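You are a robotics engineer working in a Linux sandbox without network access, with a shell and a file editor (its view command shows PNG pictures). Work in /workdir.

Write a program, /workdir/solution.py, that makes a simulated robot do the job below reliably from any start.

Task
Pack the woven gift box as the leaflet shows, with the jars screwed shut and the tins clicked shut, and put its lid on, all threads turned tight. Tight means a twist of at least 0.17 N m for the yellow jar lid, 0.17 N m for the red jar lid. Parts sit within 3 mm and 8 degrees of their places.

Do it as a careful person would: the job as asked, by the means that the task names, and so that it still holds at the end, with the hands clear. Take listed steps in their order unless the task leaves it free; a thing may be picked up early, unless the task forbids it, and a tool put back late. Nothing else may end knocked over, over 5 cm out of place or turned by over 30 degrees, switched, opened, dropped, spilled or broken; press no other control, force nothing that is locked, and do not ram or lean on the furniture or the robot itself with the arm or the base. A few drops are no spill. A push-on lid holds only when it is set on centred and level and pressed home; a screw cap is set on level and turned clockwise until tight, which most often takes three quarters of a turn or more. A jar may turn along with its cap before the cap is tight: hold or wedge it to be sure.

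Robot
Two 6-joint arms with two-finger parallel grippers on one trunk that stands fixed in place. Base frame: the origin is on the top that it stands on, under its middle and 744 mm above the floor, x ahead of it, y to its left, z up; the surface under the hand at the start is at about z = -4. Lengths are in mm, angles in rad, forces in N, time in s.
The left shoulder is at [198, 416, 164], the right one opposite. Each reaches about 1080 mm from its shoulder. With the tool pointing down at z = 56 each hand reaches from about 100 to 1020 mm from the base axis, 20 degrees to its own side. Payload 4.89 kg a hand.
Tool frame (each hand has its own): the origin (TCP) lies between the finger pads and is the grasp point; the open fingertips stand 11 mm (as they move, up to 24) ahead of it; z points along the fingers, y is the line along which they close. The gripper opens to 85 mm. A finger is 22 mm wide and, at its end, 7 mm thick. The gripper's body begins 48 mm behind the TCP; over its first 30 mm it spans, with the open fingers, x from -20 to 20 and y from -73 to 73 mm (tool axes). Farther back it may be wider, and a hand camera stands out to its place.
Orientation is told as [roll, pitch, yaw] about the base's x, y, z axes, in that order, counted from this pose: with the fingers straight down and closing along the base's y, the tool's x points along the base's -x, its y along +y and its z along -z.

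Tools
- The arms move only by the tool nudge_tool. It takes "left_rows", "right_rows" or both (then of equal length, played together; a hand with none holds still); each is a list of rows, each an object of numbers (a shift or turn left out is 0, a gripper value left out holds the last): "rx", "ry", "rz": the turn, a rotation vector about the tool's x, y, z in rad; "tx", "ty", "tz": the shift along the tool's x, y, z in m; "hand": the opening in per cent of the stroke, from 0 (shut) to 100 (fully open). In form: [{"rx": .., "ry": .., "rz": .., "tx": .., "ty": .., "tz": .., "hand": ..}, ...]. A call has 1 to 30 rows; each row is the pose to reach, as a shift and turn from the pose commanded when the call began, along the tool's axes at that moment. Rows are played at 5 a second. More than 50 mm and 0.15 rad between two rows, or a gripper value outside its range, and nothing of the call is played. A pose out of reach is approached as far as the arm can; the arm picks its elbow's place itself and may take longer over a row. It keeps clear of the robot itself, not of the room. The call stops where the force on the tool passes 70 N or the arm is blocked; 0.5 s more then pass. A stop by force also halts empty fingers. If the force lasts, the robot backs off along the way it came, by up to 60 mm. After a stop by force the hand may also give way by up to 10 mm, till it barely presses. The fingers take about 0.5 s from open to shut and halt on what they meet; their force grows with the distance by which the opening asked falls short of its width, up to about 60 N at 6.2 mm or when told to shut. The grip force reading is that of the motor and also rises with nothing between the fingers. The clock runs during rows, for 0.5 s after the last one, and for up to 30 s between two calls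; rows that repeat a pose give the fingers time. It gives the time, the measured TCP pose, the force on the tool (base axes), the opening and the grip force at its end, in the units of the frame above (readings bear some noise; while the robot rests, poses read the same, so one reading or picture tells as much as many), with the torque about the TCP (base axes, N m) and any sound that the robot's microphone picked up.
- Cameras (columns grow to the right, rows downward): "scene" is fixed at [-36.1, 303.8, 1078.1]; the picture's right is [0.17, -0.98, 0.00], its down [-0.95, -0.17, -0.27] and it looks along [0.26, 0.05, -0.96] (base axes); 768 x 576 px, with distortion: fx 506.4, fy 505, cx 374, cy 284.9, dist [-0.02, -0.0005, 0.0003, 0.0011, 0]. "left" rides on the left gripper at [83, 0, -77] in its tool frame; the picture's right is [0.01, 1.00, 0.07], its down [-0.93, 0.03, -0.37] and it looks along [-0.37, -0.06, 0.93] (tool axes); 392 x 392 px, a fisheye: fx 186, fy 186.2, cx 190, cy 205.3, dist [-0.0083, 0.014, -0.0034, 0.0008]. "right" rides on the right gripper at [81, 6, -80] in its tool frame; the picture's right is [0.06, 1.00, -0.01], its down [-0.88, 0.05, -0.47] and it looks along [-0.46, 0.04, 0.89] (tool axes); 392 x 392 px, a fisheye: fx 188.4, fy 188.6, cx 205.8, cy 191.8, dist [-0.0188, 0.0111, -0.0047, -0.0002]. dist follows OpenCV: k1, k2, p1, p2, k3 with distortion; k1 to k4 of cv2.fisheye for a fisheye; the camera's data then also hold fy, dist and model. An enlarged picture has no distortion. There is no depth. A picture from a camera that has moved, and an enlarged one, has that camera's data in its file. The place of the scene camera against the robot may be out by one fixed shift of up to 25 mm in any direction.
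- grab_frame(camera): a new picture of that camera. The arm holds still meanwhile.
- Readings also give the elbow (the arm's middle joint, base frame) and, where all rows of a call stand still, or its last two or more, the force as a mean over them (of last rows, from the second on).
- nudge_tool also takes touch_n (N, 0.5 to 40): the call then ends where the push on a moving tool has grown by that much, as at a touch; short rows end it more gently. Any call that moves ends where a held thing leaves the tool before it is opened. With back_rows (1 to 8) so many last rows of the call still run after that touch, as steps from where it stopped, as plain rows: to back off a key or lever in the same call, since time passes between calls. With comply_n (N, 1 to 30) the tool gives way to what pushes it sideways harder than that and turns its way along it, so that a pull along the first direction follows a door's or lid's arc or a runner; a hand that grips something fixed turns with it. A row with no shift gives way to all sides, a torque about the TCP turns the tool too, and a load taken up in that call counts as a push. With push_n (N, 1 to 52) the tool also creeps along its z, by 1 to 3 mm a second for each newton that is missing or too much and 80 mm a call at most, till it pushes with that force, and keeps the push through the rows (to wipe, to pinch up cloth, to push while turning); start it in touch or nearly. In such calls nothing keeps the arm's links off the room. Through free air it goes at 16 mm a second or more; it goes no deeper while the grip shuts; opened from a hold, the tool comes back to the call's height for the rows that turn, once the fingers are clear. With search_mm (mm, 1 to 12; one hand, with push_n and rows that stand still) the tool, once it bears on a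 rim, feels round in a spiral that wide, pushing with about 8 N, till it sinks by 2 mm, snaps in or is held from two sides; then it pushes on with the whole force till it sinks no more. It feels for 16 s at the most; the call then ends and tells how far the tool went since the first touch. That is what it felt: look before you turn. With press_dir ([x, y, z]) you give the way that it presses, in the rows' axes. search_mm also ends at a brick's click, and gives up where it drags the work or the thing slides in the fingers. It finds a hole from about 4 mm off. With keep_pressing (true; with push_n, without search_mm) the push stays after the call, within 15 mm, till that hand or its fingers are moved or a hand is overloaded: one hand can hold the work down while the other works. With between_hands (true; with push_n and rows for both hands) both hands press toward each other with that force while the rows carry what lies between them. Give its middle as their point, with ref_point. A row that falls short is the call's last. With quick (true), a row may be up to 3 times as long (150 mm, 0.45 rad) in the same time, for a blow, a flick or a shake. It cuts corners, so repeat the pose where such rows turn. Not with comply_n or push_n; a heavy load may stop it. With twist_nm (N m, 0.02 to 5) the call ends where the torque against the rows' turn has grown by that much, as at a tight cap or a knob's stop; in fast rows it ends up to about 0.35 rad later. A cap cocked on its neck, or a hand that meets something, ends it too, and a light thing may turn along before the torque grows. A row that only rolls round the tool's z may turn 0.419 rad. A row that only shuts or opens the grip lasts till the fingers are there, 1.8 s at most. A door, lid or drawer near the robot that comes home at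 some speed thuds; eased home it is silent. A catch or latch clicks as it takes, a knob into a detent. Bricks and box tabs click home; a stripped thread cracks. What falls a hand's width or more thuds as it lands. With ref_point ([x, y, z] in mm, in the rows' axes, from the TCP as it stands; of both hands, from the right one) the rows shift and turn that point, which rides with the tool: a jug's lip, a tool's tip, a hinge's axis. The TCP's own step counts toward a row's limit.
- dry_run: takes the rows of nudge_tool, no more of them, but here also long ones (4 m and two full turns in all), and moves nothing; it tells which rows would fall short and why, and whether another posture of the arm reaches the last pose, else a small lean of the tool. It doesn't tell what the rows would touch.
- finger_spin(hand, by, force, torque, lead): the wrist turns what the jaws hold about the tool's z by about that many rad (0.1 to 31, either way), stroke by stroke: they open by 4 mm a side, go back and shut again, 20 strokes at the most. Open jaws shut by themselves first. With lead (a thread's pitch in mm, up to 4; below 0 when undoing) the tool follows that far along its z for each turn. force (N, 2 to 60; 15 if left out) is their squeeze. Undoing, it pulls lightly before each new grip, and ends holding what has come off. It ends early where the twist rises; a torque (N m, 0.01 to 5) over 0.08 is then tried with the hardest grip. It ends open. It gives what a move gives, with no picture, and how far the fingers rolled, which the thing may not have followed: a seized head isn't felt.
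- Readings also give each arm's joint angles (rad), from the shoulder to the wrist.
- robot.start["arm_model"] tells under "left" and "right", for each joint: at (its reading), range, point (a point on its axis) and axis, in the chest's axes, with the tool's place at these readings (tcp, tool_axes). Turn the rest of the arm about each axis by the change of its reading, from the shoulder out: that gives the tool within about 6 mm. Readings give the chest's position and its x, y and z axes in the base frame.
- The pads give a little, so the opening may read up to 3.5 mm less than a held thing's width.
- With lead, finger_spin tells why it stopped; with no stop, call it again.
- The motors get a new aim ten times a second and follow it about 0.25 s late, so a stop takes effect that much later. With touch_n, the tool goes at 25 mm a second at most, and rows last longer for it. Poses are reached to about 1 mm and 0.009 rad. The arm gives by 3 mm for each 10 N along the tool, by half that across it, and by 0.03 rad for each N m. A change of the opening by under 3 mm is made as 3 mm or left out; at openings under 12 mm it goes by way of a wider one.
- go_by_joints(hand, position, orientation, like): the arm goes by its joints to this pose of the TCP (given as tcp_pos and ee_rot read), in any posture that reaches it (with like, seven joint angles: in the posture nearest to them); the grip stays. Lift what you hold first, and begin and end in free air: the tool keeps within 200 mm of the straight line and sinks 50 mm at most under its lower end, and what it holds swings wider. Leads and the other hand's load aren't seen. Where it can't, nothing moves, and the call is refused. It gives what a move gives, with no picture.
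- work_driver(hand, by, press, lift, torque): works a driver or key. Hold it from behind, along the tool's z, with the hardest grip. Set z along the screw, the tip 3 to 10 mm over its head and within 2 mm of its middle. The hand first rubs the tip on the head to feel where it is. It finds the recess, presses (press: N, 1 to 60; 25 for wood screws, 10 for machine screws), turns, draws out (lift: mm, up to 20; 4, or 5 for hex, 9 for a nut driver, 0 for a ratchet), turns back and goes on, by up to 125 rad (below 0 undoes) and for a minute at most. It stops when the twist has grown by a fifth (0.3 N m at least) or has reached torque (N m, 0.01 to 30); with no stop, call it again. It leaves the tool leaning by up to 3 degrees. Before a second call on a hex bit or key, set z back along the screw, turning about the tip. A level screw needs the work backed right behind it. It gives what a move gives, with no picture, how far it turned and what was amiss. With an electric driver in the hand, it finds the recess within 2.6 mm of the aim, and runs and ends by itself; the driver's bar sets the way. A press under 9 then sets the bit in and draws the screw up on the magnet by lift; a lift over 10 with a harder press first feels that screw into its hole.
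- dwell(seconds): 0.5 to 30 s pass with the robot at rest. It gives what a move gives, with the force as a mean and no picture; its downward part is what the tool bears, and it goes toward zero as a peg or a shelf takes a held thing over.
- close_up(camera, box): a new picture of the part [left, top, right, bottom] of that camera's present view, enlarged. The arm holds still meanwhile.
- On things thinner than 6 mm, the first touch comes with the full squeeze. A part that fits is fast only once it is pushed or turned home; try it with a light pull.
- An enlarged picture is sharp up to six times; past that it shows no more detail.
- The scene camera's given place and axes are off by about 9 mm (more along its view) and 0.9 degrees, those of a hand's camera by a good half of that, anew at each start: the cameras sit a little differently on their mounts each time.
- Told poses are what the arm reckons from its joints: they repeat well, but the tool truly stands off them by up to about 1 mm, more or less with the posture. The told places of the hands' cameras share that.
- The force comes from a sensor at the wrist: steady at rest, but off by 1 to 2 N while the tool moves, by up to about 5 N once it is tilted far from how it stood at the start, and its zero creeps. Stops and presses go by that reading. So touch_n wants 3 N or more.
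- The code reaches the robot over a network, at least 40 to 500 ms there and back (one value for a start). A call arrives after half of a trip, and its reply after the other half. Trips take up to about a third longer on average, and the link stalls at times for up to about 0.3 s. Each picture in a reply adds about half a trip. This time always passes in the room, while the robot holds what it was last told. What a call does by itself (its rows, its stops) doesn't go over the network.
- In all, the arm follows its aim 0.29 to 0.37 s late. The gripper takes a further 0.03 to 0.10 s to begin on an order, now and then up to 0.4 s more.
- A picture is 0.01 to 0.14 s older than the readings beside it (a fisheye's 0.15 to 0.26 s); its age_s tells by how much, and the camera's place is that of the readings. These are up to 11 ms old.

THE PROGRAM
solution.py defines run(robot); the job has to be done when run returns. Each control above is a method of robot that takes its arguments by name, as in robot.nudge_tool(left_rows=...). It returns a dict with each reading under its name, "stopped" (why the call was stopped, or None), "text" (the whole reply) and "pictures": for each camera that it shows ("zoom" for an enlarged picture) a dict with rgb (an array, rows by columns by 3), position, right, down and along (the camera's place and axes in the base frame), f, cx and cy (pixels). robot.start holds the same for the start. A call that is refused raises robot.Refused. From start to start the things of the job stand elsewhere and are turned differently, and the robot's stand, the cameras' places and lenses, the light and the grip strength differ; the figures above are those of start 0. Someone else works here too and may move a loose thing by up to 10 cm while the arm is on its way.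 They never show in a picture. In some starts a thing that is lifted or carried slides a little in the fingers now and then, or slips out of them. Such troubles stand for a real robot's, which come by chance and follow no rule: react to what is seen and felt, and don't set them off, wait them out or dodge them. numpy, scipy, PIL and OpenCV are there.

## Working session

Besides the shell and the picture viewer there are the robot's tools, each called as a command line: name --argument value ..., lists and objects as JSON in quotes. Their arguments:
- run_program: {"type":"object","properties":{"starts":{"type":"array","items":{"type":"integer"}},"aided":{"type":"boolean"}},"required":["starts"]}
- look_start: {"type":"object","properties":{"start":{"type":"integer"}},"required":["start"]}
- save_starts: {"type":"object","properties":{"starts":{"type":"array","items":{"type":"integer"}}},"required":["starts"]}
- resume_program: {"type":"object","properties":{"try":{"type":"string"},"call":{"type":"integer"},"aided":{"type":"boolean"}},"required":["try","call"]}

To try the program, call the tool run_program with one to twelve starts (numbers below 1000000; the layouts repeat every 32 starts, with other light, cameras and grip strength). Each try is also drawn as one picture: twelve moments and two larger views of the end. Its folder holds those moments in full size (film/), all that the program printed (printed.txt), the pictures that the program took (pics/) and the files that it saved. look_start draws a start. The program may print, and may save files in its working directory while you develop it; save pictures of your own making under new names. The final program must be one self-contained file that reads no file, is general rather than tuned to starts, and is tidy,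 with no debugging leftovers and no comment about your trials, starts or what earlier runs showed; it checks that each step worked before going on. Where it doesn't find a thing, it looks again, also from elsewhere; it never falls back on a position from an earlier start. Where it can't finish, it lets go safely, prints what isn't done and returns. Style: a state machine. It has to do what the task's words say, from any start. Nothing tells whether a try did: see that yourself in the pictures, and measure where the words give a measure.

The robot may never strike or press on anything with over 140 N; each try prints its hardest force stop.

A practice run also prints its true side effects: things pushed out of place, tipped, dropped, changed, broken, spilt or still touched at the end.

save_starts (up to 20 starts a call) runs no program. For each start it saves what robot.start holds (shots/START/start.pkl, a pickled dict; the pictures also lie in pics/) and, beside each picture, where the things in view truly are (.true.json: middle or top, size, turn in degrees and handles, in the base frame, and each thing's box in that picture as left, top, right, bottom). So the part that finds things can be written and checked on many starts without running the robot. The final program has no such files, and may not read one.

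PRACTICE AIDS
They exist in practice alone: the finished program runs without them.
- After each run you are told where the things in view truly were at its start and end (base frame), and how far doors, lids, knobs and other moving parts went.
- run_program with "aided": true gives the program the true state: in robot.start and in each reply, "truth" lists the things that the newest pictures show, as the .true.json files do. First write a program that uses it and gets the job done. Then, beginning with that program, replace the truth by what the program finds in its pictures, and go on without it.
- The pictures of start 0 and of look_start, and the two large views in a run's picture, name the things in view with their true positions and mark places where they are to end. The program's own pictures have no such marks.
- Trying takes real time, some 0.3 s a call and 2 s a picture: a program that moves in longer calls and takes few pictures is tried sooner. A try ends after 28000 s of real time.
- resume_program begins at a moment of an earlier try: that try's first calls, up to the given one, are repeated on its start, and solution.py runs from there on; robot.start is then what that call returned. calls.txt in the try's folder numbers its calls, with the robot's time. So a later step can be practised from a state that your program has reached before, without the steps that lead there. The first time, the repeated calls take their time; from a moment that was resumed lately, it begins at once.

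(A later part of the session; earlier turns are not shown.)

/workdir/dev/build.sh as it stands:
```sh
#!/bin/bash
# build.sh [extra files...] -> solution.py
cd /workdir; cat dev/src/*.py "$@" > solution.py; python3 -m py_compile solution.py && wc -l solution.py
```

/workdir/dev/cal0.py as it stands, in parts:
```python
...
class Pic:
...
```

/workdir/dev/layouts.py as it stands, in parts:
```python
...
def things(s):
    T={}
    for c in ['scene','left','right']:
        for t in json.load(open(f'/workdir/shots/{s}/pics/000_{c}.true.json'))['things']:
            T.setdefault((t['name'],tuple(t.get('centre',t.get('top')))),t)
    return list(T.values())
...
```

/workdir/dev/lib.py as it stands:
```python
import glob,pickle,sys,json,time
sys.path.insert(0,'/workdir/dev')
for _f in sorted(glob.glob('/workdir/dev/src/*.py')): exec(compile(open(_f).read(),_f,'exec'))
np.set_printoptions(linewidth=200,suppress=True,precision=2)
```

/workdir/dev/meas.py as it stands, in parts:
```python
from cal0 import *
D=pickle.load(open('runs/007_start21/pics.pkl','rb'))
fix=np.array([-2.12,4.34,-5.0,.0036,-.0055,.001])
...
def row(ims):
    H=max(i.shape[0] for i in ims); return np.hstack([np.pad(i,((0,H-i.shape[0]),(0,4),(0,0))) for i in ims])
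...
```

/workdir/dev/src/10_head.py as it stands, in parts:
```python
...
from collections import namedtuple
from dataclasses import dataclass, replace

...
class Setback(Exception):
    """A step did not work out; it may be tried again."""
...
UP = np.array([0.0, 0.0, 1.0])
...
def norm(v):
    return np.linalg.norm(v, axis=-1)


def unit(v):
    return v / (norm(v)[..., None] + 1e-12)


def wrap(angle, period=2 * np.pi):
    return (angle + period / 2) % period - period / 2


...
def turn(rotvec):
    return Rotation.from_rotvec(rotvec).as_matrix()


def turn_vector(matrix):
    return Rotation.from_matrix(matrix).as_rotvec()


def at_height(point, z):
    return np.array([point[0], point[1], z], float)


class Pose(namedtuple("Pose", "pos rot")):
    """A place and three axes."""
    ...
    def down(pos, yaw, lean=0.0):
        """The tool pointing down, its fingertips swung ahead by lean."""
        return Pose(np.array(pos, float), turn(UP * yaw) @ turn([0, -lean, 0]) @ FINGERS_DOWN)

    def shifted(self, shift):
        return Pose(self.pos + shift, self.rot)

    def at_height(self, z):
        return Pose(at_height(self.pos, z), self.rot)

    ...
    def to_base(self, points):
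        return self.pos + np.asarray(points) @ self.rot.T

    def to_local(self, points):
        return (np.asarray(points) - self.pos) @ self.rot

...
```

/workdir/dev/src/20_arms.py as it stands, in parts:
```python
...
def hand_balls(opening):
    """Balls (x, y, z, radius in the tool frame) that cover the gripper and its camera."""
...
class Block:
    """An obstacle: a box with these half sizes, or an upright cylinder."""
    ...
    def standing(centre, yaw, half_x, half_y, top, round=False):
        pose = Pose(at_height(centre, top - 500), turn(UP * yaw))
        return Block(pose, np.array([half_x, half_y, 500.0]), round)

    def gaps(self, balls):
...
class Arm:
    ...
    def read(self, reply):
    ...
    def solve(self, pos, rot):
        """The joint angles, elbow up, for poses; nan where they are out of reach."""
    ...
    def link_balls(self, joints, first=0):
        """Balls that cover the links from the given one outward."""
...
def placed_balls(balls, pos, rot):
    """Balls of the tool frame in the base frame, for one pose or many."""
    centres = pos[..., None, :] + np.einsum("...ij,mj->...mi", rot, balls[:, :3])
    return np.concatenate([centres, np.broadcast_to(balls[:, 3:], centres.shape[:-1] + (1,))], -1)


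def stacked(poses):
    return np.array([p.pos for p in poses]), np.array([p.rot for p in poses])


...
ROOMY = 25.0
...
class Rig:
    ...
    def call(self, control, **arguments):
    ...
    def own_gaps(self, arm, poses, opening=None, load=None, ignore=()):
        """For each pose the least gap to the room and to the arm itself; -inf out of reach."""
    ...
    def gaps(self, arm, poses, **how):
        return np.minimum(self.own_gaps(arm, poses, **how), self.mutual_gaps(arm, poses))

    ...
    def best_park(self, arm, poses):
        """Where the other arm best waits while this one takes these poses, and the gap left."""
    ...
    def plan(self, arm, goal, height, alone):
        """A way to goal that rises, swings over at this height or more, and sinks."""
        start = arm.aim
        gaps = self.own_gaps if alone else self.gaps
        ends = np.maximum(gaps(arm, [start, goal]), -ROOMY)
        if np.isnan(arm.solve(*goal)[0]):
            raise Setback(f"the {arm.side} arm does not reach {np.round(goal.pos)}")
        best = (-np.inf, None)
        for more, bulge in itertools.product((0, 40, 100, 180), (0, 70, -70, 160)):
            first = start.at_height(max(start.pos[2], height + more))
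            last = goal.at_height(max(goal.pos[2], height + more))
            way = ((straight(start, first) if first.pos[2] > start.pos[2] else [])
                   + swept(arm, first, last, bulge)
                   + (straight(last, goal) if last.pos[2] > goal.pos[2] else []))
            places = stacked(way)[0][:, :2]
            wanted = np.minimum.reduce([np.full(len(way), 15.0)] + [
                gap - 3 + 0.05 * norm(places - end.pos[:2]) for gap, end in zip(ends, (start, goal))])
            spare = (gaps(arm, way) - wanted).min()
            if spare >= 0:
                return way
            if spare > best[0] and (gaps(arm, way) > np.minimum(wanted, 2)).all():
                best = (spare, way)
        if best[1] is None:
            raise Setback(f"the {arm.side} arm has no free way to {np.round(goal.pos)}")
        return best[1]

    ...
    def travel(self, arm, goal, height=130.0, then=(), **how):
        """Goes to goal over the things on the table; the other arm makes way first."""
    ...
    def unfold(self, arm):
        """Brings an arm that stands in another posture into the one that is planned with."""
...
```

```bash
cd /workdir
cat > dev/src/30_camera.py <<'EOF'
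# ---------------------------------------------------------------- cameras

class Picture:
    """A picture of a hand's camera, with its lens and its place."""

    def __init__(self, data, camera):
        self.rgb = np.asarray(data["rgb"])
        self.camera = camera
        self.focal = np.array([data["f"], data.get("fy", data["f"])])
        self.centre = np.array([data["cx"], data["cy"]])
        self.fisheye = np.asarray(data["dist"]) if data.get("model") == "fisheye" else None
        axes = np.array([data["right"], data["down"], data["along"]]).T
        self.told = Pose(np.array(data["position"], float), Rotation.from_matrix(axes).as_matrix())
        self.robot_balls = np.zeros((0, 4))

    @property
    def pose(self):
        fix = self.camera.correction
        return Pose(self.told.to_base(fix.pos), self.told.rot @ fix.rot)

    def bent(self, angle):
        return angle * np.polyval(np.r_[self.fisheye[::-1], 1], angle ** 2)

    def project_local(self, local):
        if self.fisheye is None:
            flat = local[..., :2] / np.maximum(local[..., 2:], 1e-3)
        else:
            angle = np.minimum(np.arctan2(norm(local[..., :2]), local[..., 2]), 1.5)
            flat = unit(local[..., :2]) * self.bent(angle)[..., None]
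        return flat * self.focal + self.centre

    def project(self, points):
        return self.project_local(self.pose.to_local(points))

    def directions(self, pixels):
        """The rays through pixels, in the camera's axes."""
        flat = (pixels - self.centre) / self.focal
        if self.fisheye is None:
            return unit(np.concatenate([flat, np.ones_like(flat[..., :1])], -1))
        angles = np.linspace(0, 1.5, 300)
        angle = np.interp(norm(flat), self.bent(angles), angles)[..., None]
        return np.concatenate([unit(flat) * np.sin(angle), np.cos(angle)], -1)

    @cached_property
    def free(self):
        """The pixels that show the room, not the robot, what it holds or the lens's rim."""
        height, width = self.rgb.shape[:2]
        rays = self.directions(np.stack(np.meshgrid(np.arange(1.5, width, 4),
                                                    np.arange(1.5, height, 4)), -1))
        centres = self.pose.to_local(self.robot_balls[:, :3])
        sines = (self.robot_balls[:, 3] + 2) / norm(centres)
        outside = sines < 0.75
        hidden = (rays @ unit(centres[outside]).T > np.sqrt(1 - sines[outside] ** 2)).any(-1)
        if self.fisheye is not None:
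            hidden |= rays[..., 2] < np.cos(1.02)
        return cv2.resize((~hidden).astype(np.float32), (width, height))

    @staticmethod
    def pick(image, pixels):
        """The image's values at these pixels; zero outside it."""
        flat = np.clip(pixels, -9, 9000).reshape(-1, pixels.shape[-2], 2).astype(np.float32)
        values = cv2.remap(image, flat, None, cv2.INTER_LINEAR)
        return values.reshape(pixels.shape[:-1] + image.shape[2:])

    def shows(self, pixels):
        return self.pick(self.free, pixels) > 0.99


class Camera:
    """The camera on one hand, and the error of its told place."""

    def __init__(self, rig, arm):
        self.rig, self.arm = rig, arm
        self.correction = Pose(np.zeros(3), np.eye(3))
        self.lens = self.frame()
        self.mount = Pose(arm.pose.to_local(self.lens.told.pos), arm.pose.rot.T @ self.lens.told.rot)

    def picture(self, data):
        picture, other = Picture(data, self), self.rig.other(self.arm)
        picture.robot_balls = np.vstack(
            [placed_balls(np.vstack([hand_balls(arm.opening), arm.load]), *arm.pose)
             for arm in (self.arm, other)]
            + [self.arm.link_balls(self.arm.joints)[:sum(LINK_BALLS[:3])], other.link_balls(other.joints)])
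        return picture

    def frame(self):
        return self.picture(self.rig.call("grab_frame", camera=self.arm.side)["pictures"][self.arm.side])

    def zoom(self, points):
        """An enlarged picture that holds these points."""
        told = self.mount.to_local(self.arm.pose.to_local(points))
        local = self.correction.to_local(told)
        flat = local[:, :2] / np.maximum(local[:, 2:], 1.0)
        middle, half = (flat.max(0) + flat.min(0)) / 2, np.ptp(flat, axis=0).max() / 2
        corners = np.clip(middle + half * np.array([[-1, -1], [-1, 1], [1, -1], [1, 1]]), -1.6, 1.6)
        pixels = np.sort(self.lens.project_local(np.c_[corners, np.ones(4)]), axis=0)
        box = np.clip(np.r_[np.floor(pixels[1]), np.ceil(pixels[2])], 0, self.lens.rgb.shape[0])
        reply = self.rig.call("close_up", camera=self.arm.side, box=box.astype(int).tolist())
        return self.picture(reply["pictures"]["zoom"])

    def above(self, place, yaw, lean=0.0):
        """The tool's pose that brings the camera to this place."""
        pose = Pose.down(place, yaw, lean)
        return pose.shifted(-pose.rot @ self.mount.to_base(self.correction.pos))


EOF
sed -i 's/^from dataclasses import dataclass, replace/from dataclasses import dataclass, replace\nfrom functools import cached_property/' dev/src/10_head.py
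cat > dev/exp/e4.py <<'EOF'
import sys,pickle,time
SURVEY={'left':[(430,520,0.3,0,300),(400,760,1.5,0,260),(180,800,3.0,0.2,260),(430,560,3.0,0.25,250),(400,330,2.0,0,230),(440,300,0.2,0,230),(400,100,-1.2,0.25,200),(200,130,-2.8,0,260),(330,60,0,0.3,260)],
 'right':[(470,-200,0.0,0,260),(370,-300,-1.6,0.2,260),(230,-130,3.1,0,250),(400,-100,1.6,0.25,210),(330,60,0,0.3,260),(380,260,1.5,0,230),(170,190,2.4,0.15,250),(300,60,3.1,-0.2,200)]}
def rec(P,p,tag,arm,**k):
    P.append(dict(rgb=p.rgb,f=p.focal[0],fy=p.focal[1],cx=p.centre[0],cy=p.centre[1],model='fisheye' if p.fisheye is not None else None,dist=p.fisheye,position=p.told.pos,right=p.told.rot[:,0],down=p.told.rot[:,1],along=p.told.rot[:,2],balls=p.robot_balls,tag=tag,hand=arm.side,tcp=tuple(arm.pose),q=arm.joints,**k))
def run(robot):
    sys.stdout=open('log.txt','w',buffering=1); t0=time.time()
    rig=Rig(robot); P=[]; T=robot.start['truth']
    rig.obstacles={'table':Block.standing([0,0,0],0,3000,3000,100),'wall':Block.standing([1600,0,0],0,1000,3000,900)}
    cams={a.side:Camera(rig,a) for a in rig.arms}
    sq=np.array([[-1,-1,0],[-1,1,0],[1,-1,0],[1,1,0]])
    for arm in rig.arms: rig.unfold(arm)
    for arm in rig.arms[::-1]:
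        cam=cams[arm.side]
        for x,y,yaw,lean,z in SURVEY[arm.side]:
            g=Pose.down([x,y,z],yaw,lean)
            try: rig.travel(arm,g,200,rest=3)
            except Setback as e: print(e); continue
            print(arm.side,x,y,np.round(arm.pose.pos-g.pos,1),np.round(turn_vector(arm.pose.rot@g.rot.T),4),arm.aim_samples,round(time.time()-t0))
            rec(P,cam.frame(),'survey',arm)
            c=arm.pose.to_base(cam.mount.to_base(sq*[.5,.5,0]+[0,-.2,1]))
            rec(P,cam.zoom(arm.pose.to_base(cam.mount.to_base((sq*[.5,.5,0]+[0,-.2,1])*300))),'szoom',arm)
        for h in (.12,.3,.9): rec(P,cam.zoom(arm.pose.to_base(cam.mount.to_base((sq*[h,h,0]+[0,.1,1])*300))),'conv',arm)
        rec(P,cam.frame(),'conv',arm)
    del rig.obstacles['wall']
    for arm in rig.arms:
        cam=cams[arm.side]
        for t in sorted(T,key=lambda t:-t['centre'][1]):
            if t.get('done') or t['name'] in('rhizome','leaflet','slotted holder','pouch','brass collar'): continue
            top=at_height(t['centre'],t['foot_top_z'][1]); big=t['size'][0]>100
            C=[cam.above(at_height(top,270 if big else 225),y) for y in np.arange(0,6.28,.3)]
            g=np.minimum(rig.own_gaps(arm,C),20)-[abs(wrap(c.yaw-arm.pose.yaw)) for c in C]
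            if g.max()<10: continue
            c=C[g.argmax()]
            if rig.best_park(arm,[c])[1]<15: continue
            try: rig.travel(arm,c,140,rest=3)
            except Setback as e: print(t['name'],e); continue
            t['done']=1
            rec(P,cam.zoom(top+(sq*[t['size'][0]/2+12,t['size'][1]/2+12,0])@turn(UP*(np.radians(t['yaw']) if big else c.yaw)).T),t['name'],arm,truth=t)
    pickle.dump((P,T),open('pics.pkl','wb')); print(time.time()-t0)
EOF
dev/build.sh dev/exp/e4.py
```

```text
650 solution.py
```

run_program --starts '[0,3,29]' --aided true

```text
start 0: the program ran to its end; ended at 179 s after 95 calls; force stops 0; side effects: none; picture: runs/008_start0/film.png
truly, at the start (base frame, mm): woven gift box middle [352.0, 468.0, 22.0], turned -94.0 degrees; woven lid middle [409.0, 223.0, 40.0], turned -113.0 degrees; long divider middle [532.0, 500.0, 23.0], turned 97.0 degrees; short divider middle [446.0, 476.0, 18.0], turned 94.0 degrees; short divider middle [497.0, 496.0, 23.0], turned 97.0 degrees; yellow turmeric jar middle [551.0, 818.0, 33.0], turned -80.0 degrees; red ginger jar middle [205.0, 407.0, 33.0], turned -174.0 degrees; green fingerroot tin middle [157.0, 753.0, 33.0], turned 148.0 degrees; blue galangal tin middle [149.0, 588.0, 33.0], turned 19.0 degrees; purple tea carton middle [100.0, 210.0, 35.0], turned 96.0 degrees; white tea carton middle [238.0, 136.0, 35.0], turned 104.0 degrees; yellow jar lid middle [434.0, 870.0, 4.0], turned -114.0 degrees; red jar lid middle [233.0, 615.0, 4.0], turned 148.0 degrees; green tin lid middle [474.0, 683.0, 4.0], turned -93.0 degrees; blue tin lid middle [400.0, 703.0, 4.0], turned 153.0 degrees; rhizome middle [226.0, 1008.0, 8.0], turned 79.0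 degrees
truly, at the end (base frame, mm): woven gift box middle [352.0, 468.0, 22.0], turned -94.0 degrees; woven lid middle [409.0, 223.0, 40.0], turned -113.0 degrees; long divider middle [532.0, 500.0, 23.0], turned 97.0 degrees; short divider middle [446.0, 476.0, 18.0], turned 94.0 degrees; short divider middle [497.0, 496.0, 23.0], turned 97.0 degrees; yellow turmeric jar middle [551.0, 818.0, 33.0], turned -80.0 degrees; red ginger jar middle [205.0, 407.0, 33.0], turned -174.0 degrees; green fingerroot tin middle [157.0, 753.0, 33.0], turned 148.0 degrees; purple tea carton middle [100.0, 210.0, 35.0], turned 96.0 degrees; white tea carton middle [238.0, 136.0, 35.0], turned 104.0 degrees; yellow jar lid middle [434.0, 870.0, 4.0], turned -114.0 degrees; red jar lid middle [233.0, 615.0, 4.0], turned 148.0 degrees; green tin lid middle [474.0, 683.0, 4.0], turned -93.0 degrees; blue tin lid middle [400.0, 703.0, 4.0], turned 153.0 degrees; cone burr middle [363.0, 23.0, 15.0], turned -92.0 degrees; ring burr middle [222.0, 46.0, 9.0], turned -53.0 degrees

start 3: the program ran to its end; ended at 103 s after 69 calls; force stops 0; side effects: none; picture: runs/008_start3/film.png
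truly, at the start (base frame, mm): woven gift box middle [301.0, 50.0, 23.0], turned -80.0 degrees; woven lid middle [362.0, -205.0, 40.0], turned 95.0 degrees; long divider middle [453.0, 98.0, 24.0], turned 99.0 degrees; short divider middle [389.0, 88.0, 24.0], turned 99.0 degrees; short divider middle [421.0, 93.0, 24.0], turned 99.0 degrees; yellow turmeric jar middle [97.0, -105.0, 34.0], turned 165.0 degrees; red ginger jar middle [276.0, 248.0, 34.0], turned 115.0 degrees; green fingerroot tin middle [157.0, -217.0, 34.0], turned 38.0 degrees; blue galangal tin middle [85.0, 216.0, 34.0], turned 46.0 degrees; white tea carton middle [346.0, 271.0, 35.0], turned -87.0 degrees; purple tea carton middle [346.0, 387.0, 35.0], turned -127.0 degrees; yellow jar lid middle [173.0, 23.0, 6.0], turned 23.0 degrees; red jar lid middle [162.0, -112.0, 6.0], turned -31.0 degrees; green tin lid middle [285.0, 372.0, 6.0], turned 160.0 degrees; blue tin lid middle [165.0, 237.0, 6.0], turned 38.0 degrees; leaflet middle [606.0, 106.0, 141.0], turned -84.0 degrees
truly, at the end (base frame, mm): woven gift box middle [301.0, 50.0, 23.0], turned -80.0 degrees; woven lid middle [362.0, -205.0, 40.0], turned 95.0 degrees; long divider middle [453.0, 98.0, 24.0], turned 99.0 degrees; short divider middle [389.0, 88.0, 24.0], turned 99.0 degrees; short divider middle [421.0, 93.0, 24.0], turned 99.0 degrees; yellow turmeric jar middle [97.0, -105.0, 34.0], turned 165.0 degrees; red ginger jar middle [276.0, 248.0, 34.0], turned 115.0 degrees; green fingerroot tin middle [157.0, -217.0, 34.0], turned 38.0 degrees; blue galangal tin middle [85.0, 216.0, 34.0], turned 46.0 degrees; white tea carton middle [346.0, 271.0, 35.0], turned -87.0 degrees; purple tea carton middle [346.0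, 387.0, 35.0], turned -127.0 degrees; yellow jar lid middle [173.0, 23.0, 6.0], turned 23.0 degrees; red jar lid middle [162.0, -112.0, 6.0], turned -31.0 degrees; green tin lid middle [285.0, 372.0, 6.0], turned 160.0 degrees; blue tin lid middle [165.0, 237.0, 6.0], turned 38.0 degrees; ring burr middle [276.0, -387.0, 11.0], turned -29.0 degrees
truly, parts that move: yellow key slides from 0 (shut) to 2 (open) mm: -0 at the start, -0 to -0 on the way, -0 at the end

start 29: the program ran to its end; ended at 166 s after 97 calls; force stops 0; side effects: none; picture: runs/008_start29/film.png
truly, at the start (base frame, mm): woven gift box middle [259.0, 68.0, 16.0], turned -89.0 degrees; woven lid middle [371.0, -151.0, 33.0], turned -92.0 degrees; long divider middle [440.0, 69.0, 17.0], turned 92.0 degrees; short divider middle [371.0, 67.0, 17.0], turned 92.0 degrees; short divider middle [405.0, 68.0, 17.0], turned 92.0 degrees; yellow turmeric jar middle [136.0, -192.0, 27.0], turned -16.0 degrees; red ginger jar middle [292.0, 247.0, 27.0], turned -91.0 degrees; green fingerroot tin middle [165.0, 228.0, 27.0], turned 68.0 degrees; blue galangal tin middle [273.0, 395.0, 27.0], turned -44.0 degrees; white tea carton middle [239.0, -92.0, 29.0], turned 47.0 degrees; purple tea carton middle [121.0, 5.0, 29.0], turned -173.0 degrees; yellow jar lid middle [458.0, 355.0, -2.0], turned 144.0 degrees; red jar lid middle [364.0, 165.0, -2.0], turned -172.0 degrees; green tin lid middle [127.0, 124.0, -2.0], turned -23.0 degrees; blue tin lid middle [-41.0, 315.0, -2.0], turned -177.0 degrees; leaflet middle [567.0, 69.0, 126.0], turned -87.0 degrees
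truly, at the end (base frame, mm): woven gift box middle [259.0, 68.0, 16.0], turned -89.0 degrees; woven lid middle [371.0, -151.0, 33.0], turned -92.0 degrees; long divider middle [440.0, 69.0, 17.0], turned 92.0 degrees; short divider middle [371.0, 67.0, 17.0], turned 92.0 degrees; short divider middle [405.0, 68.0, 17.0], turned 92.0 degrees; yellow turmeric jar middle [136.0, -192.0, 27.0], turned -16.0 degrees; red ginger jar middle [292.0, 247.0, 27.0], turned -91.0 degrees; green fingerroot tin middle [165.0, 228.0, 27.0], turned 68.0 degrees; blue galangal tin middle [273.0, 395.0, 27.0], turned -44.0 degrees; white tea carton middle [239.0, -92.0, 29.0], turned 47.0 degrees; purple tea carton middle [121.0, 5.0, 29.0], turned -173.0 degrees; yellow jar lid middle [458.0, 355.0, -2.0], turned 144.0 degrees; red jar lid middle [364.0, 165.0, -2.0], turned -172.0 degrees; green tin lid middle [127.0, 124.0, -2.0], turned -23.0 degrees; blue tin lid middle [-41.0, 315.0, -2.0], turned -177.0 degrees; ring burr middle [222.0, -445.0, 3.0], turned -64.0 degrees
truly, parts that move: yellow key slides from 0 (shut) to 2 (open) mm: -0 at the start, -0 to -0 on the way, -0 at the end
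```

```bash
cd /workdir; ls -d runs/* | tail -3; d=$(ls -d runs/*start0 | tail -1); cat $d/log.txt; for d in $(ls -d runs/* | tail -2); do grep -v "^left\|^right" $d/log.txt; done
```

```text
runs/008_start0
runs/008_start29
runs/008_start3
right 470 -200 [-0.2 -0.5  0.1] [ 0.     0.    -0.002] [2, 1] 8
right 370 -300 [-0.2  0.5 -0.3] [0.0011 0.0039 0.0022] [3, 2] 13
right 230 -130 [ 0.6  0.4 -0.2] [ 0.002  -0.0001 -0.006 ] [4, 4] 23
right 400 -100 [ 0.4  0.  -0.4] [-0.002  -0.0001  0.001 ] [3, 5] 27
right 330 60 [ 0.6  0.5 -0.5] [-0.0019  0.001  -0.0006] [3, 6] 32
right 380 260 [ 0.2  0.  -0.1] [-0.0001 -0.002  -0.001 ] [3, 7] 37
right 170 190 [ 0.6 -0.5 -0.5] [-0.002  -0.0022 -0.    ] [3, 8] 43
right 300 60 [-0.2 -0.4  0.6] [-0.0001 -0.002   0.001 ] [3, 9] 47
left 430 520 [1.2 1.1 0.2] [0.0013 0.0025 0.004 ] [3, 3] 55
left 400 760 [ 0.6  0.8 -0.2] [-0.0021 -0.0019  0.005 ] [3, 4] 60
left 180 800 [0.  0.2 0. ] [-0.0036  0.0025  0.0028] [3, 5] 65
left 430 560 [0.  0.2 0. ] [-0.0022 -0.0017  0.0005] [3, 6] 69
left 400 330 [0.  0.1 0.4] [-0.0027  0.001  -0.    ] [3, 7] 73
left 440 300 [ 0.6 -0.1  0.1] [0.0023 0.0035 0.002 ] [4, 8] 79
left 400 100 [0.  0.  0.5] [ 0.0036 -0.0038 -0.0018] [3, 9] 88
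left 200 130 [-0.1 -0.3  0. ] [-0.0007  0.0019 -0.    ] [3, 10] 92
left 330 60 [0.1 0.  0.1] [ 0.0019 -0.002  -0.0024] [3, 11] 99
150.23167967796326
145.06395411491394
the right arm has no free way to [ 470. -200.  260.]
the right arm has no free way to [ 370. -300.  260.]
the right arm has no free way to [ 230. -130.  250.]
the right arm has no free way to [ 400. -100.  210.]
the right arm has no free way to [330.  60. 260.]
the right arm has no free way to [380. 260. 230.]
the right arm has no free way to [170. 190. 250.]
the right arm has no free way to [300.  60. 200.]
94.76050925254822
```

```bash
cd /workdir; python3 - <<'EOF'
import re
s=open('dev/src/20_arms.py').read()
s=s.replace("ends = np.maximum(gaps(arm, [start, goal]), -ROOMY)","ends = np.maximum(gaps(arm, [start, goal]), [-300.0, -ROOMY])")
open('dev/src/20_arms.py','w').write(s)
EOF
cat >> dev/src/30_camera.py <<'EOF'
def feature_tracks(pictures):
    """Spots seen in several pictures: for each sighting its spot, its picture and its ray."""
    sift = cv2.SIFT_create(contrastThreshold=0.015, enable_precise_upscale=True)
    rays, looks = [], []
    for picture in pictures:
        mask = cv2.erode((picture.free > 0.99).astype(np.uint8), np.ones((9, 9), np.uint8))
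        spots, look = sift.detectAndCompute(cv2.cvtColor(picture.rgb, cv2.COLOR_RGB2GRAY), mask)
        rays.append(picture.directions(np.array([s.pt for s in spots]).reshape(-1, 2)))
        looks.append(look)
    first = np.cumsum([0] + [len(r) for r in rays])
    pairs = [np.zeros((0, 2), int)]
    for i, j in itertools.combinations(range(len(pictures)), 2):
        baseline = pictures[j].told.pos - pictures[i].told.pos
        if min(len(rays[i]), len(rays[j])) < 3 or norm(baseline) < 20:
            continue
        matches = np.array([(a.queryIdx, a.trainIdx)
                            for a, b in cv2.BFMatcher().knnMatch(looks[i], looks[j], k=2)
                            if a.distance < 0.75 * b.distance], int).reshape(-1, 2)
        a = rays[i][matches[:, 0]] @ pictures[i].told.rot.T
        b = rays[j][matches[:, 1]] @ pictures[j].told.rot.T
        across = np.cross(a, b)
        depth = (np.cross(baseline, b) * across).sum(-1) / (norm(across) ** 2 + 1e-12)
        height = pictures[i].told.pos[2] + depth * a[:, 2]
        meet = (np.abs(unit(across) @ baseline) < 30) & (depth > 140) & (depth < 900) & (height > -90)
        pairs.append(matches[meet] + [first[i], first[j]])
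    pairs = np.vstack(pairs)
    graph = coo_matrix((np.ones(len(pairs)), pairs.T), shape=(first[-1], first[-1]))
    return (connected_components(graph, directed=False)[1],
            np.repeat(np.arange(len(pictures)), np.diff(first)), np.vstack(rays))


def calibrate(camera, pictures):
    """Finds how the camera truly sits on the hand, so that rays to the same spots meet."""
    spots, views, rays = feature_tracks(pictures)
    places, axes = stacked([p.told for p in pictures])
    kept, error = np.ones(len(spots), bool), np.zeros(6)

    def misses(guess):
        origins = (places + axes @ guess[:3])[views[kept]]
        lines = np.einsum("nij,nj->ni", (axes @ turn(guess[3:] / 1000))[views[kept]], rays[kept])
        across = np.eye(3) - lines[:, :, None] * lines[:, None, :]
        sums, pulls = np.zeros((index.max() + 1, 3, 3)), np.zeros((index.max() + 1, 3, 1))
        np.add.at(sums, index, across)
        np.add.at(pulls, index, across @ origins[..., None])
        points = np.linalg.solve(sums + 1e-9 * np.eye(3), pulls)[..., 0]
        return np.r_[(unit(points[index] - origins) - lines).ravel(), guess * 5e-5]

    for limit in (0.02, 0.006, 0.004, 0.003, 0.003):
        kept &= np.bincount(spots, kept)[spots] >= 2
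        if kept.sum() < 120:
            raise Setback(f"the {camera.arm.side} camera saw too little to be calibrated")
        index = np.unique(spots[kept], return_inverse=True)[1]
        fit = least_squares(misses, error, loss="cauchy", f_scale=limit / 3, max_nfev=15)
        error = fit.x
        kept[np.flatnonzero(kept)[norm(fit.fun[:-6].reshape(-1, 3)) > limit]] = False
    camera.correction = Pose(error[:3], turn(error[3:] / 1000))
    return kept.sum()


EOF
cat >> dev/lib.py <<'EOF'
class NS:
    def __init__(s,**k): s.__dict__.update(k)
def load(d):
    P,T=pickle.load(open(d+'/pics.pkl','rb'))
    cams={h:NS(correction=Pose(np.zeros(3),np.eye(3)),arm=NS(side=h)) for h in('left','right')}
    out=[]
    for p in P:
        q=Picture(p,cams[p['hand']]); q.robot_balls=p['balls']; q.d=p; q.tag=p['tag']; q.hand=p['hand']; out.append(q)
    return out,T,cams
def sheet(ims,cols,name='/workdir/v/a.png',w=None,labels=None):
    o=[]
    for i,im in enumerate(ims):
        im=np.clip(im,0,255).astype('uint8')
        if im.ndim==2: im=np.dstack([im]*3)
        if w: im=cv2.resize(im,(w,int(w*im.shape[0]/im.shape[1])),interpolation=cv2.INTER_AREA if w<im.shape[1] else cv2.INTER_CUBIC)
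        im=np.ascontiguousarray(im[:,:,::-1])
        if labels: cv2.putText(im,str(labels[i]),(3,12),0,.42,(0,255,255),1)
        o.append(im)
    H=max(i.shape[0] for i in o);W=max(i.shape[1] for i in o)
    o=[np.pad(i,((0,H-i.shape[0]),(0,W-i.shape[1]),(0,0))) for i in o]
    while len(o)%cols: o.append(o[0]*0)
    cv2.imwrite(name,np.vstack([np.hstack(o[i:i+cols]) for i in range(0,len(o),cols)]))
def corr(c): return np.r_[c.correction.pos,turn_vector(c.correction.rot)*1000]
EOF
cat > dev/t1.py <<'EOF'
from lib import *
g=lambda im: cv2.GaussianBlur(cv2.cvtColor(im,cv2.COLOR_RGB2GRAY).astype(np.float32),(0,0),1)
grid=np.stack(np.meshgrid(np.arange(392.),np.arange(392.)),-1)
for s in (0,3,29):
    P,T,cams=load(f'runs/008_start{s}')
    for h in cams:
        C=[p for p in P if p.hand==h and p.tag=='conv']
        for a,b in ((C[1],C[0]),(C[2],C[1]),(C[3],C[1])):
            w=a.pick(a.rgb,a.project_local(b.directions(grid)))
            try: cc,W=cv2.findTransformECC(g(b.rgb),g(w),np.eye(2,3,dtype='f'),cv2.MOTION_AFFINE,(3,100,1e-6),None,5)
            except: continue
            print('  ratio %.2f'%(b.focal[0]/a.focal[0]),W@[196,196,1]-196,np.round(np.diag(W)*1000-1000,1),round(cc,3),end='')
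        print()
        A=[p for p in P if p.hand==h and p.tag=='survey'];B=[p for p in P if p.hand==h and p.tag=='szoom']
        if not A: continue
        for Q in (A,B,A[::2]+B[::2],A[1::2]+B[1::2],A+B):
            try: n=calibrate(cams[h],Q); print(s,h,n,corr(cams[h]))
            except Setback as e: print(e)
    pickle.dump({h:tuple(c.correction) for h,c in cams.items()},open(f'runs/008_start{s}/fix.pkl','wb'))
P,T,cams=load('runs/008_start0')
sheet([p.rgb*(0.6+0.4*p.free[...,None])+(1-p.free[...,None])*[60,0,0] for p in P if p.tag=='survey'],6,w=260)
EOF
time python3 dev/t1.py
```

```text
  ratio 2.27 [-0.57 -0.42] [33.3 -4.4] 0.905  ratio 3.00 [-0.51 -0.21] [0.4 4.2] 0.985  ratio 3.47 [-1.55 -0.65] [2.  6.7] 0.966
0 left 1187 [-0.72 -1.31  2.22  1.13  0.65 -3.13]
0 left 611 [-1.18 -1.64  2.18  1.64  0.33 -3.02]
0 left 740 [-0.52 -3.58  4.76 -1.79  0.29 -3.96]
0 left 222 [  1.37  -8.33  22.5    7.21   2.92 -13.47]
0 left 2162 [-1.14 -1.39  1.98  1.21  0.83 -1.89]
  ratio 2.27 [-0.2 -0.7] [-1.5  2.2] 0.997  ratio 2.97 [-0.21 -0.75] [ 0.7 -0.8] 0.987  ratio 3.41 [-1.77 -1.57] [-0.7 -2.8] 0.971
0 right 720 [ 0.79 -6.36  2.92  5.81 -2.06  5.76]
0 right 171 [ 2.05 -6.93  0.76  2.06 -8.42  3.1 ]
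0 right 169 [ 2.14 -9.99 11.34 17.57 -7.32 10.84]
0 right 238 [ 1.87 -6.43  3.08  6.28 -3.27  1.58]
0 right 1159 [ 0.05 -6.59  3.3   6.52 -0.49  6.1 ]
  ratio 2.26 [-0.31 -0.37] [ 0.3 -0.6] 0.996  ratio 2.99 [-0.64 -0.69] [0.4 0.7] 0.994  ratio 3.29 [-1.65 -2.22] [0.5 1.2] 0.98
3 left 527 [  4.5    0.3  -10.98   8.78   6.48  -0.17]
the left camera saw too little to be calibrated
3 left 246 [  4.06   2.91 -14.62   9.03   7.27  -0.45]
the left camera saw too little to be calibrated
3 left 747 [  4.37   1.21 -11.62  10.63   6.09   0.45]
  ratio 2.28 [ 0.03 -0.03] [0.6 0.6] 0.996  ratio 2.97 [-0.78 -0.74] [ 0.3 -1.1] 0.996  ratio 3.33 [-2.16 -1.82] [ 0.8 -0.8] 0.989
  ratio 2.27 [-0.68 -0.67] [-0.6 -1.5] 0.991  ratio 2.97 [-0.46 -0.5 ] [0.9 0.6] 0.994  ratio 3.19 [-1.71 -1.59] [0.  0.6] 0.979
29 left 585 [ 2.84 -1.48 -0.15  9.14  0.62  2.67]
the left camera saw too little to be calibrated
29 left 246 [ 2.51 -3.83  3.84 10.11  1.31  2.55]
the left camera saw too little to be calibrated
29 left 873 [ 2.41 -1.27 -0.23 10.06  0.84  3.43]
  ratio 2.27 [-0.67 -0.42] [-0.3 -1.6] 0.998  ratio 2.98 [-0.13 -0.48] [-1.2  0.8] 0.985  ratio 3.13 [-0.85 -1.03] [0.9 5.3] 0.95
29 right 708 [  1.79  -2.43 -11.26 -14.22  11.71  -5.62]
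the right camera saw too little to be calibrated
29 right 361 [  1.71  -2.57 -11.24 -14.41  10.88  -5.58]
29 right 164 [  1.39  -2.66 -10.61 -12.8   11.09  -3.03]
29 right 1049 [  1.51  -2.53 -10.81 -13.11  11.42  -4.44]
real	0m12.718s
user	0m19.052s
sys	0m0.803s
```

View /workdir/v/a.png

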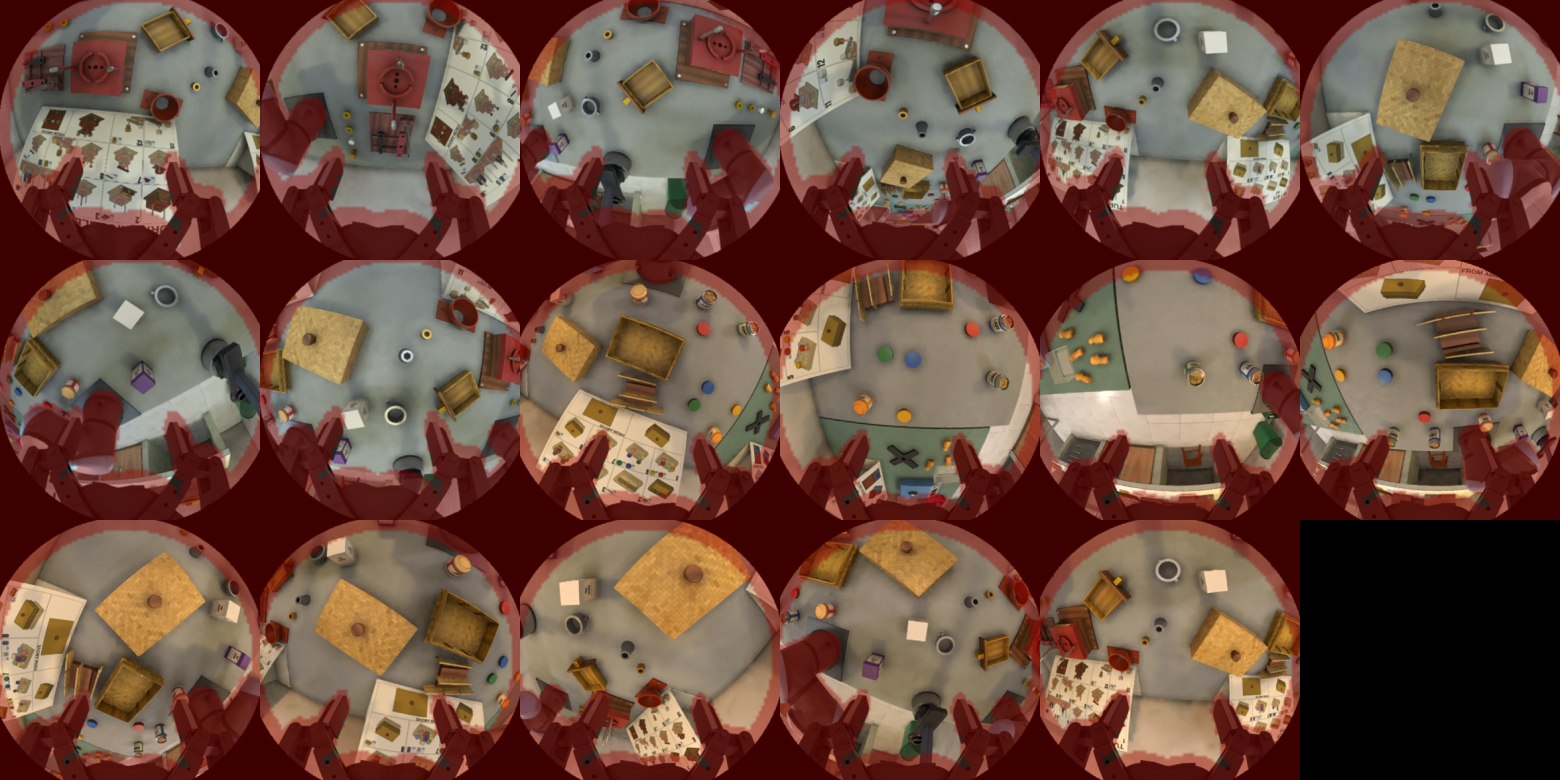

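```bash
cd /workdir; sed -i 's/self.centre = np.array(\[data\["cx"\], data\["cy"\]\])/self.centre = np.array([data["cx"], data["cy"]]) - 0.4/' dev/src/30_camera.py
cat > dev/t2.py <<'EOF'
from lib import *
ims=[];L=[]
for s in (0,3,29):
    P,T,cams=load(f'runs/008_start{s}')
    for p in sorted([p for p in P if 'truth' in p.d],key=lambda p:p.tag):
        if any(k in p.tag for k in('jar lid','tin lid','purple')) or (p.tag=='short divider' and s!=0): continue
        ims.append(p.rgb);L.append(f'{s} {p.tag}')
sheet(ims,7,w=225,labels=L)
EOF
python3 dev/t2.py
```

```text
(no output)
```

View /workdir/v/a.png

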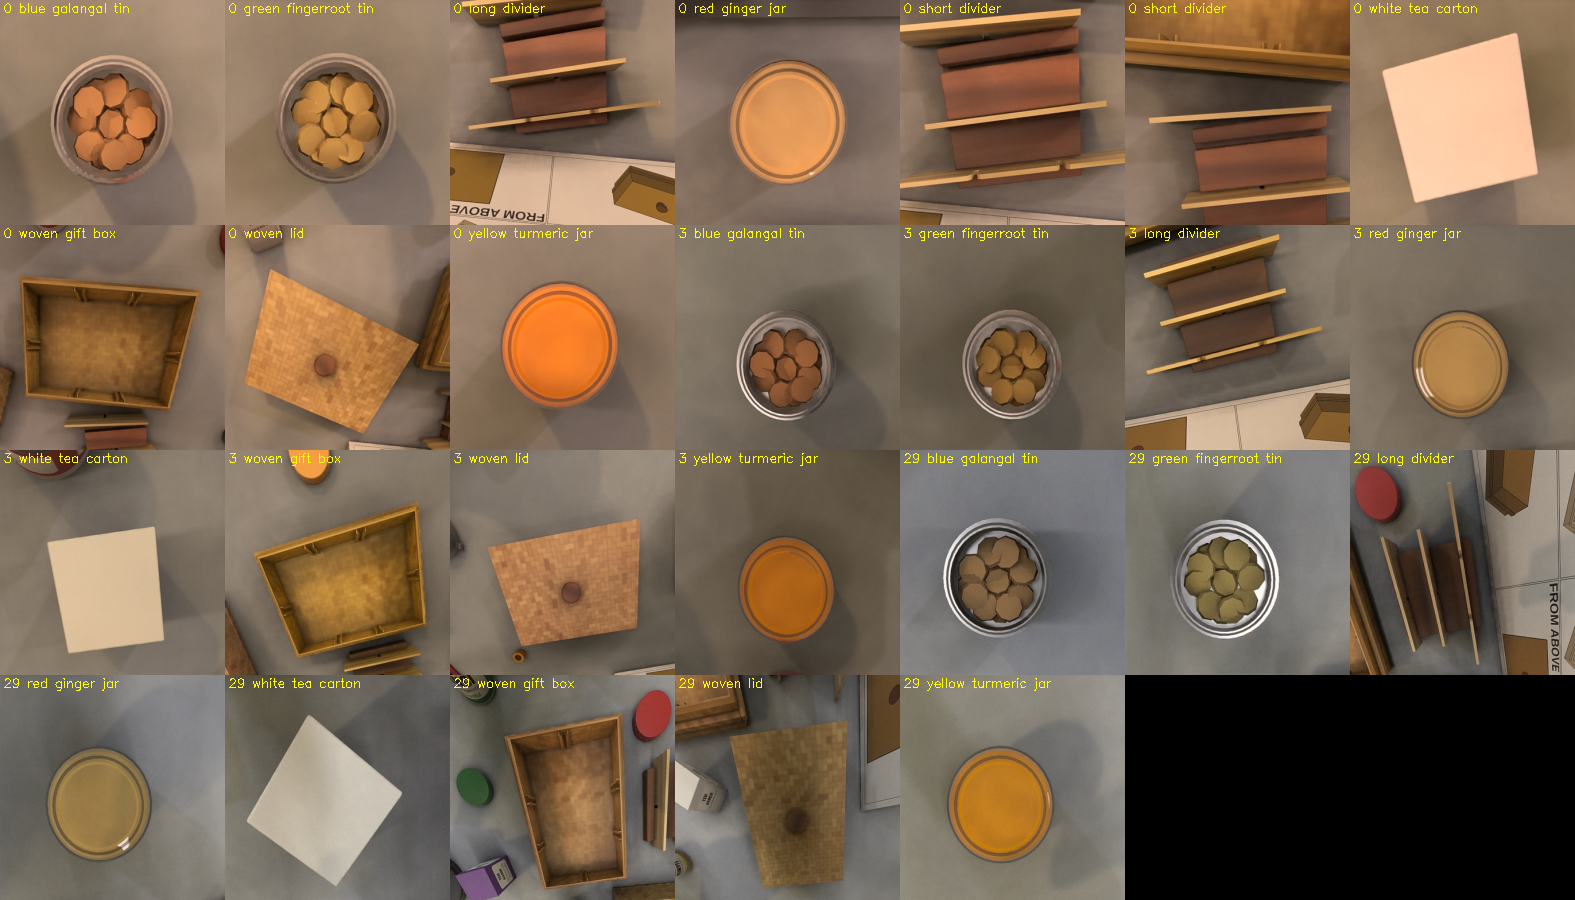

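```bash
cd /workdir; python3 - <<'EOF'
import sys; sys.path.insert(0,'dev')
from layouts import *
names=['woven gift box','woven lid','long divider','short divider','yellow turmeric jar','green fingerroot tin','white tea carton','red jar lid','blue tin lid']
M=np.array([[next(t['size'] for t in things(s) if t['name']==n) for n in names] for s in range(32)])
sc=M[:,:4,0].sum(1)+M[:,:2,1].sum(1); sc=sc/sc.mean()*M[:,0,0].mean()/189
for n,m in zip(names,(M/sc[:,None,None]).mean(0)): print(n,np.round(m,2))
print(np.round(sc,3).tolist())
print([ (round(sc[s],2),[t['foot_top_z'][0]-things(s)[0]['foot_top_z'][0] for t in things(s) if t['name']=='long divider']) for s in (1,8,21,27,30,22)])
from meas import *
T={t['name']:t for t in things(21)}
k=sc[21]; ims=[]
def g2(i,c,ur,vr,res,step,u=None):
    p=Pic(D[i],fix); c=np.array([*c[:2],-8.]); d=c-p.C; 
    if u is None: u=np.array([d[1],-d[0],0])/np.hypot(*d[:2])
    return grid(p,c,np.array(u)*k,[0,0,k],ur,vr,res,step,.8)
ims.append(g2(69,T['red ginger jar']['centre'],(-28,28),(-10,90),.16,5))
ims.append(g2(73,T['blue galangal tin']['centre'],(-28,28),(-10,90),.16,5))
ims.append(g2(83,T['woven lid']['centre'],(-25,25),(45,100),.16,5))
a=np.radians(93)
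ims.append(g2(87,T['long divider']['centre'],(10,95),(-5,55),.16,5,[np.cos(a),np.sin(a),0]))
cv2.imwrite('v/a.png',row(ims))
EOF
```

```text
woven gift box [189.   131.56  50.26]
woven lid [189.98 132.6   84.37]
long divider [166.76   3.04  42.15]
short divider [109.56   3.04  42.15]
yellow turmeric jar [44.12 44.12 72.35]
green fingerroot tin [42.12 42.12 72.35]
white tea carton [40.16 40.16 75.39]
red jar lid [41.18 41.18 15.  ]
blue tin lid [42.12 42.12 15.  ]
[1.032, 0.942, 0.942, 0.958, 1.02, 0.995, 1.01, 0.936, 0.928, 0.952, 1.004, 0.979, 1.035, 1.026, 0.983, 0.978, 0.935, 1.002, 1.027, 1.002, 0.952, 1.068, 0.928, 0.979, 0.989, 0.985, 0.979, 1.073, 0.928, 1.011, 1.063, 0.958]
[(np.float64(0.94), [5.0]), (np.float64(0.93), [0.0]), (np.float64(1.07), [5.0]), (np.float64(1.07), [6.0]), (np.float64(1.06), [6.0]), (np.float64(0.93), [4.0])]
```

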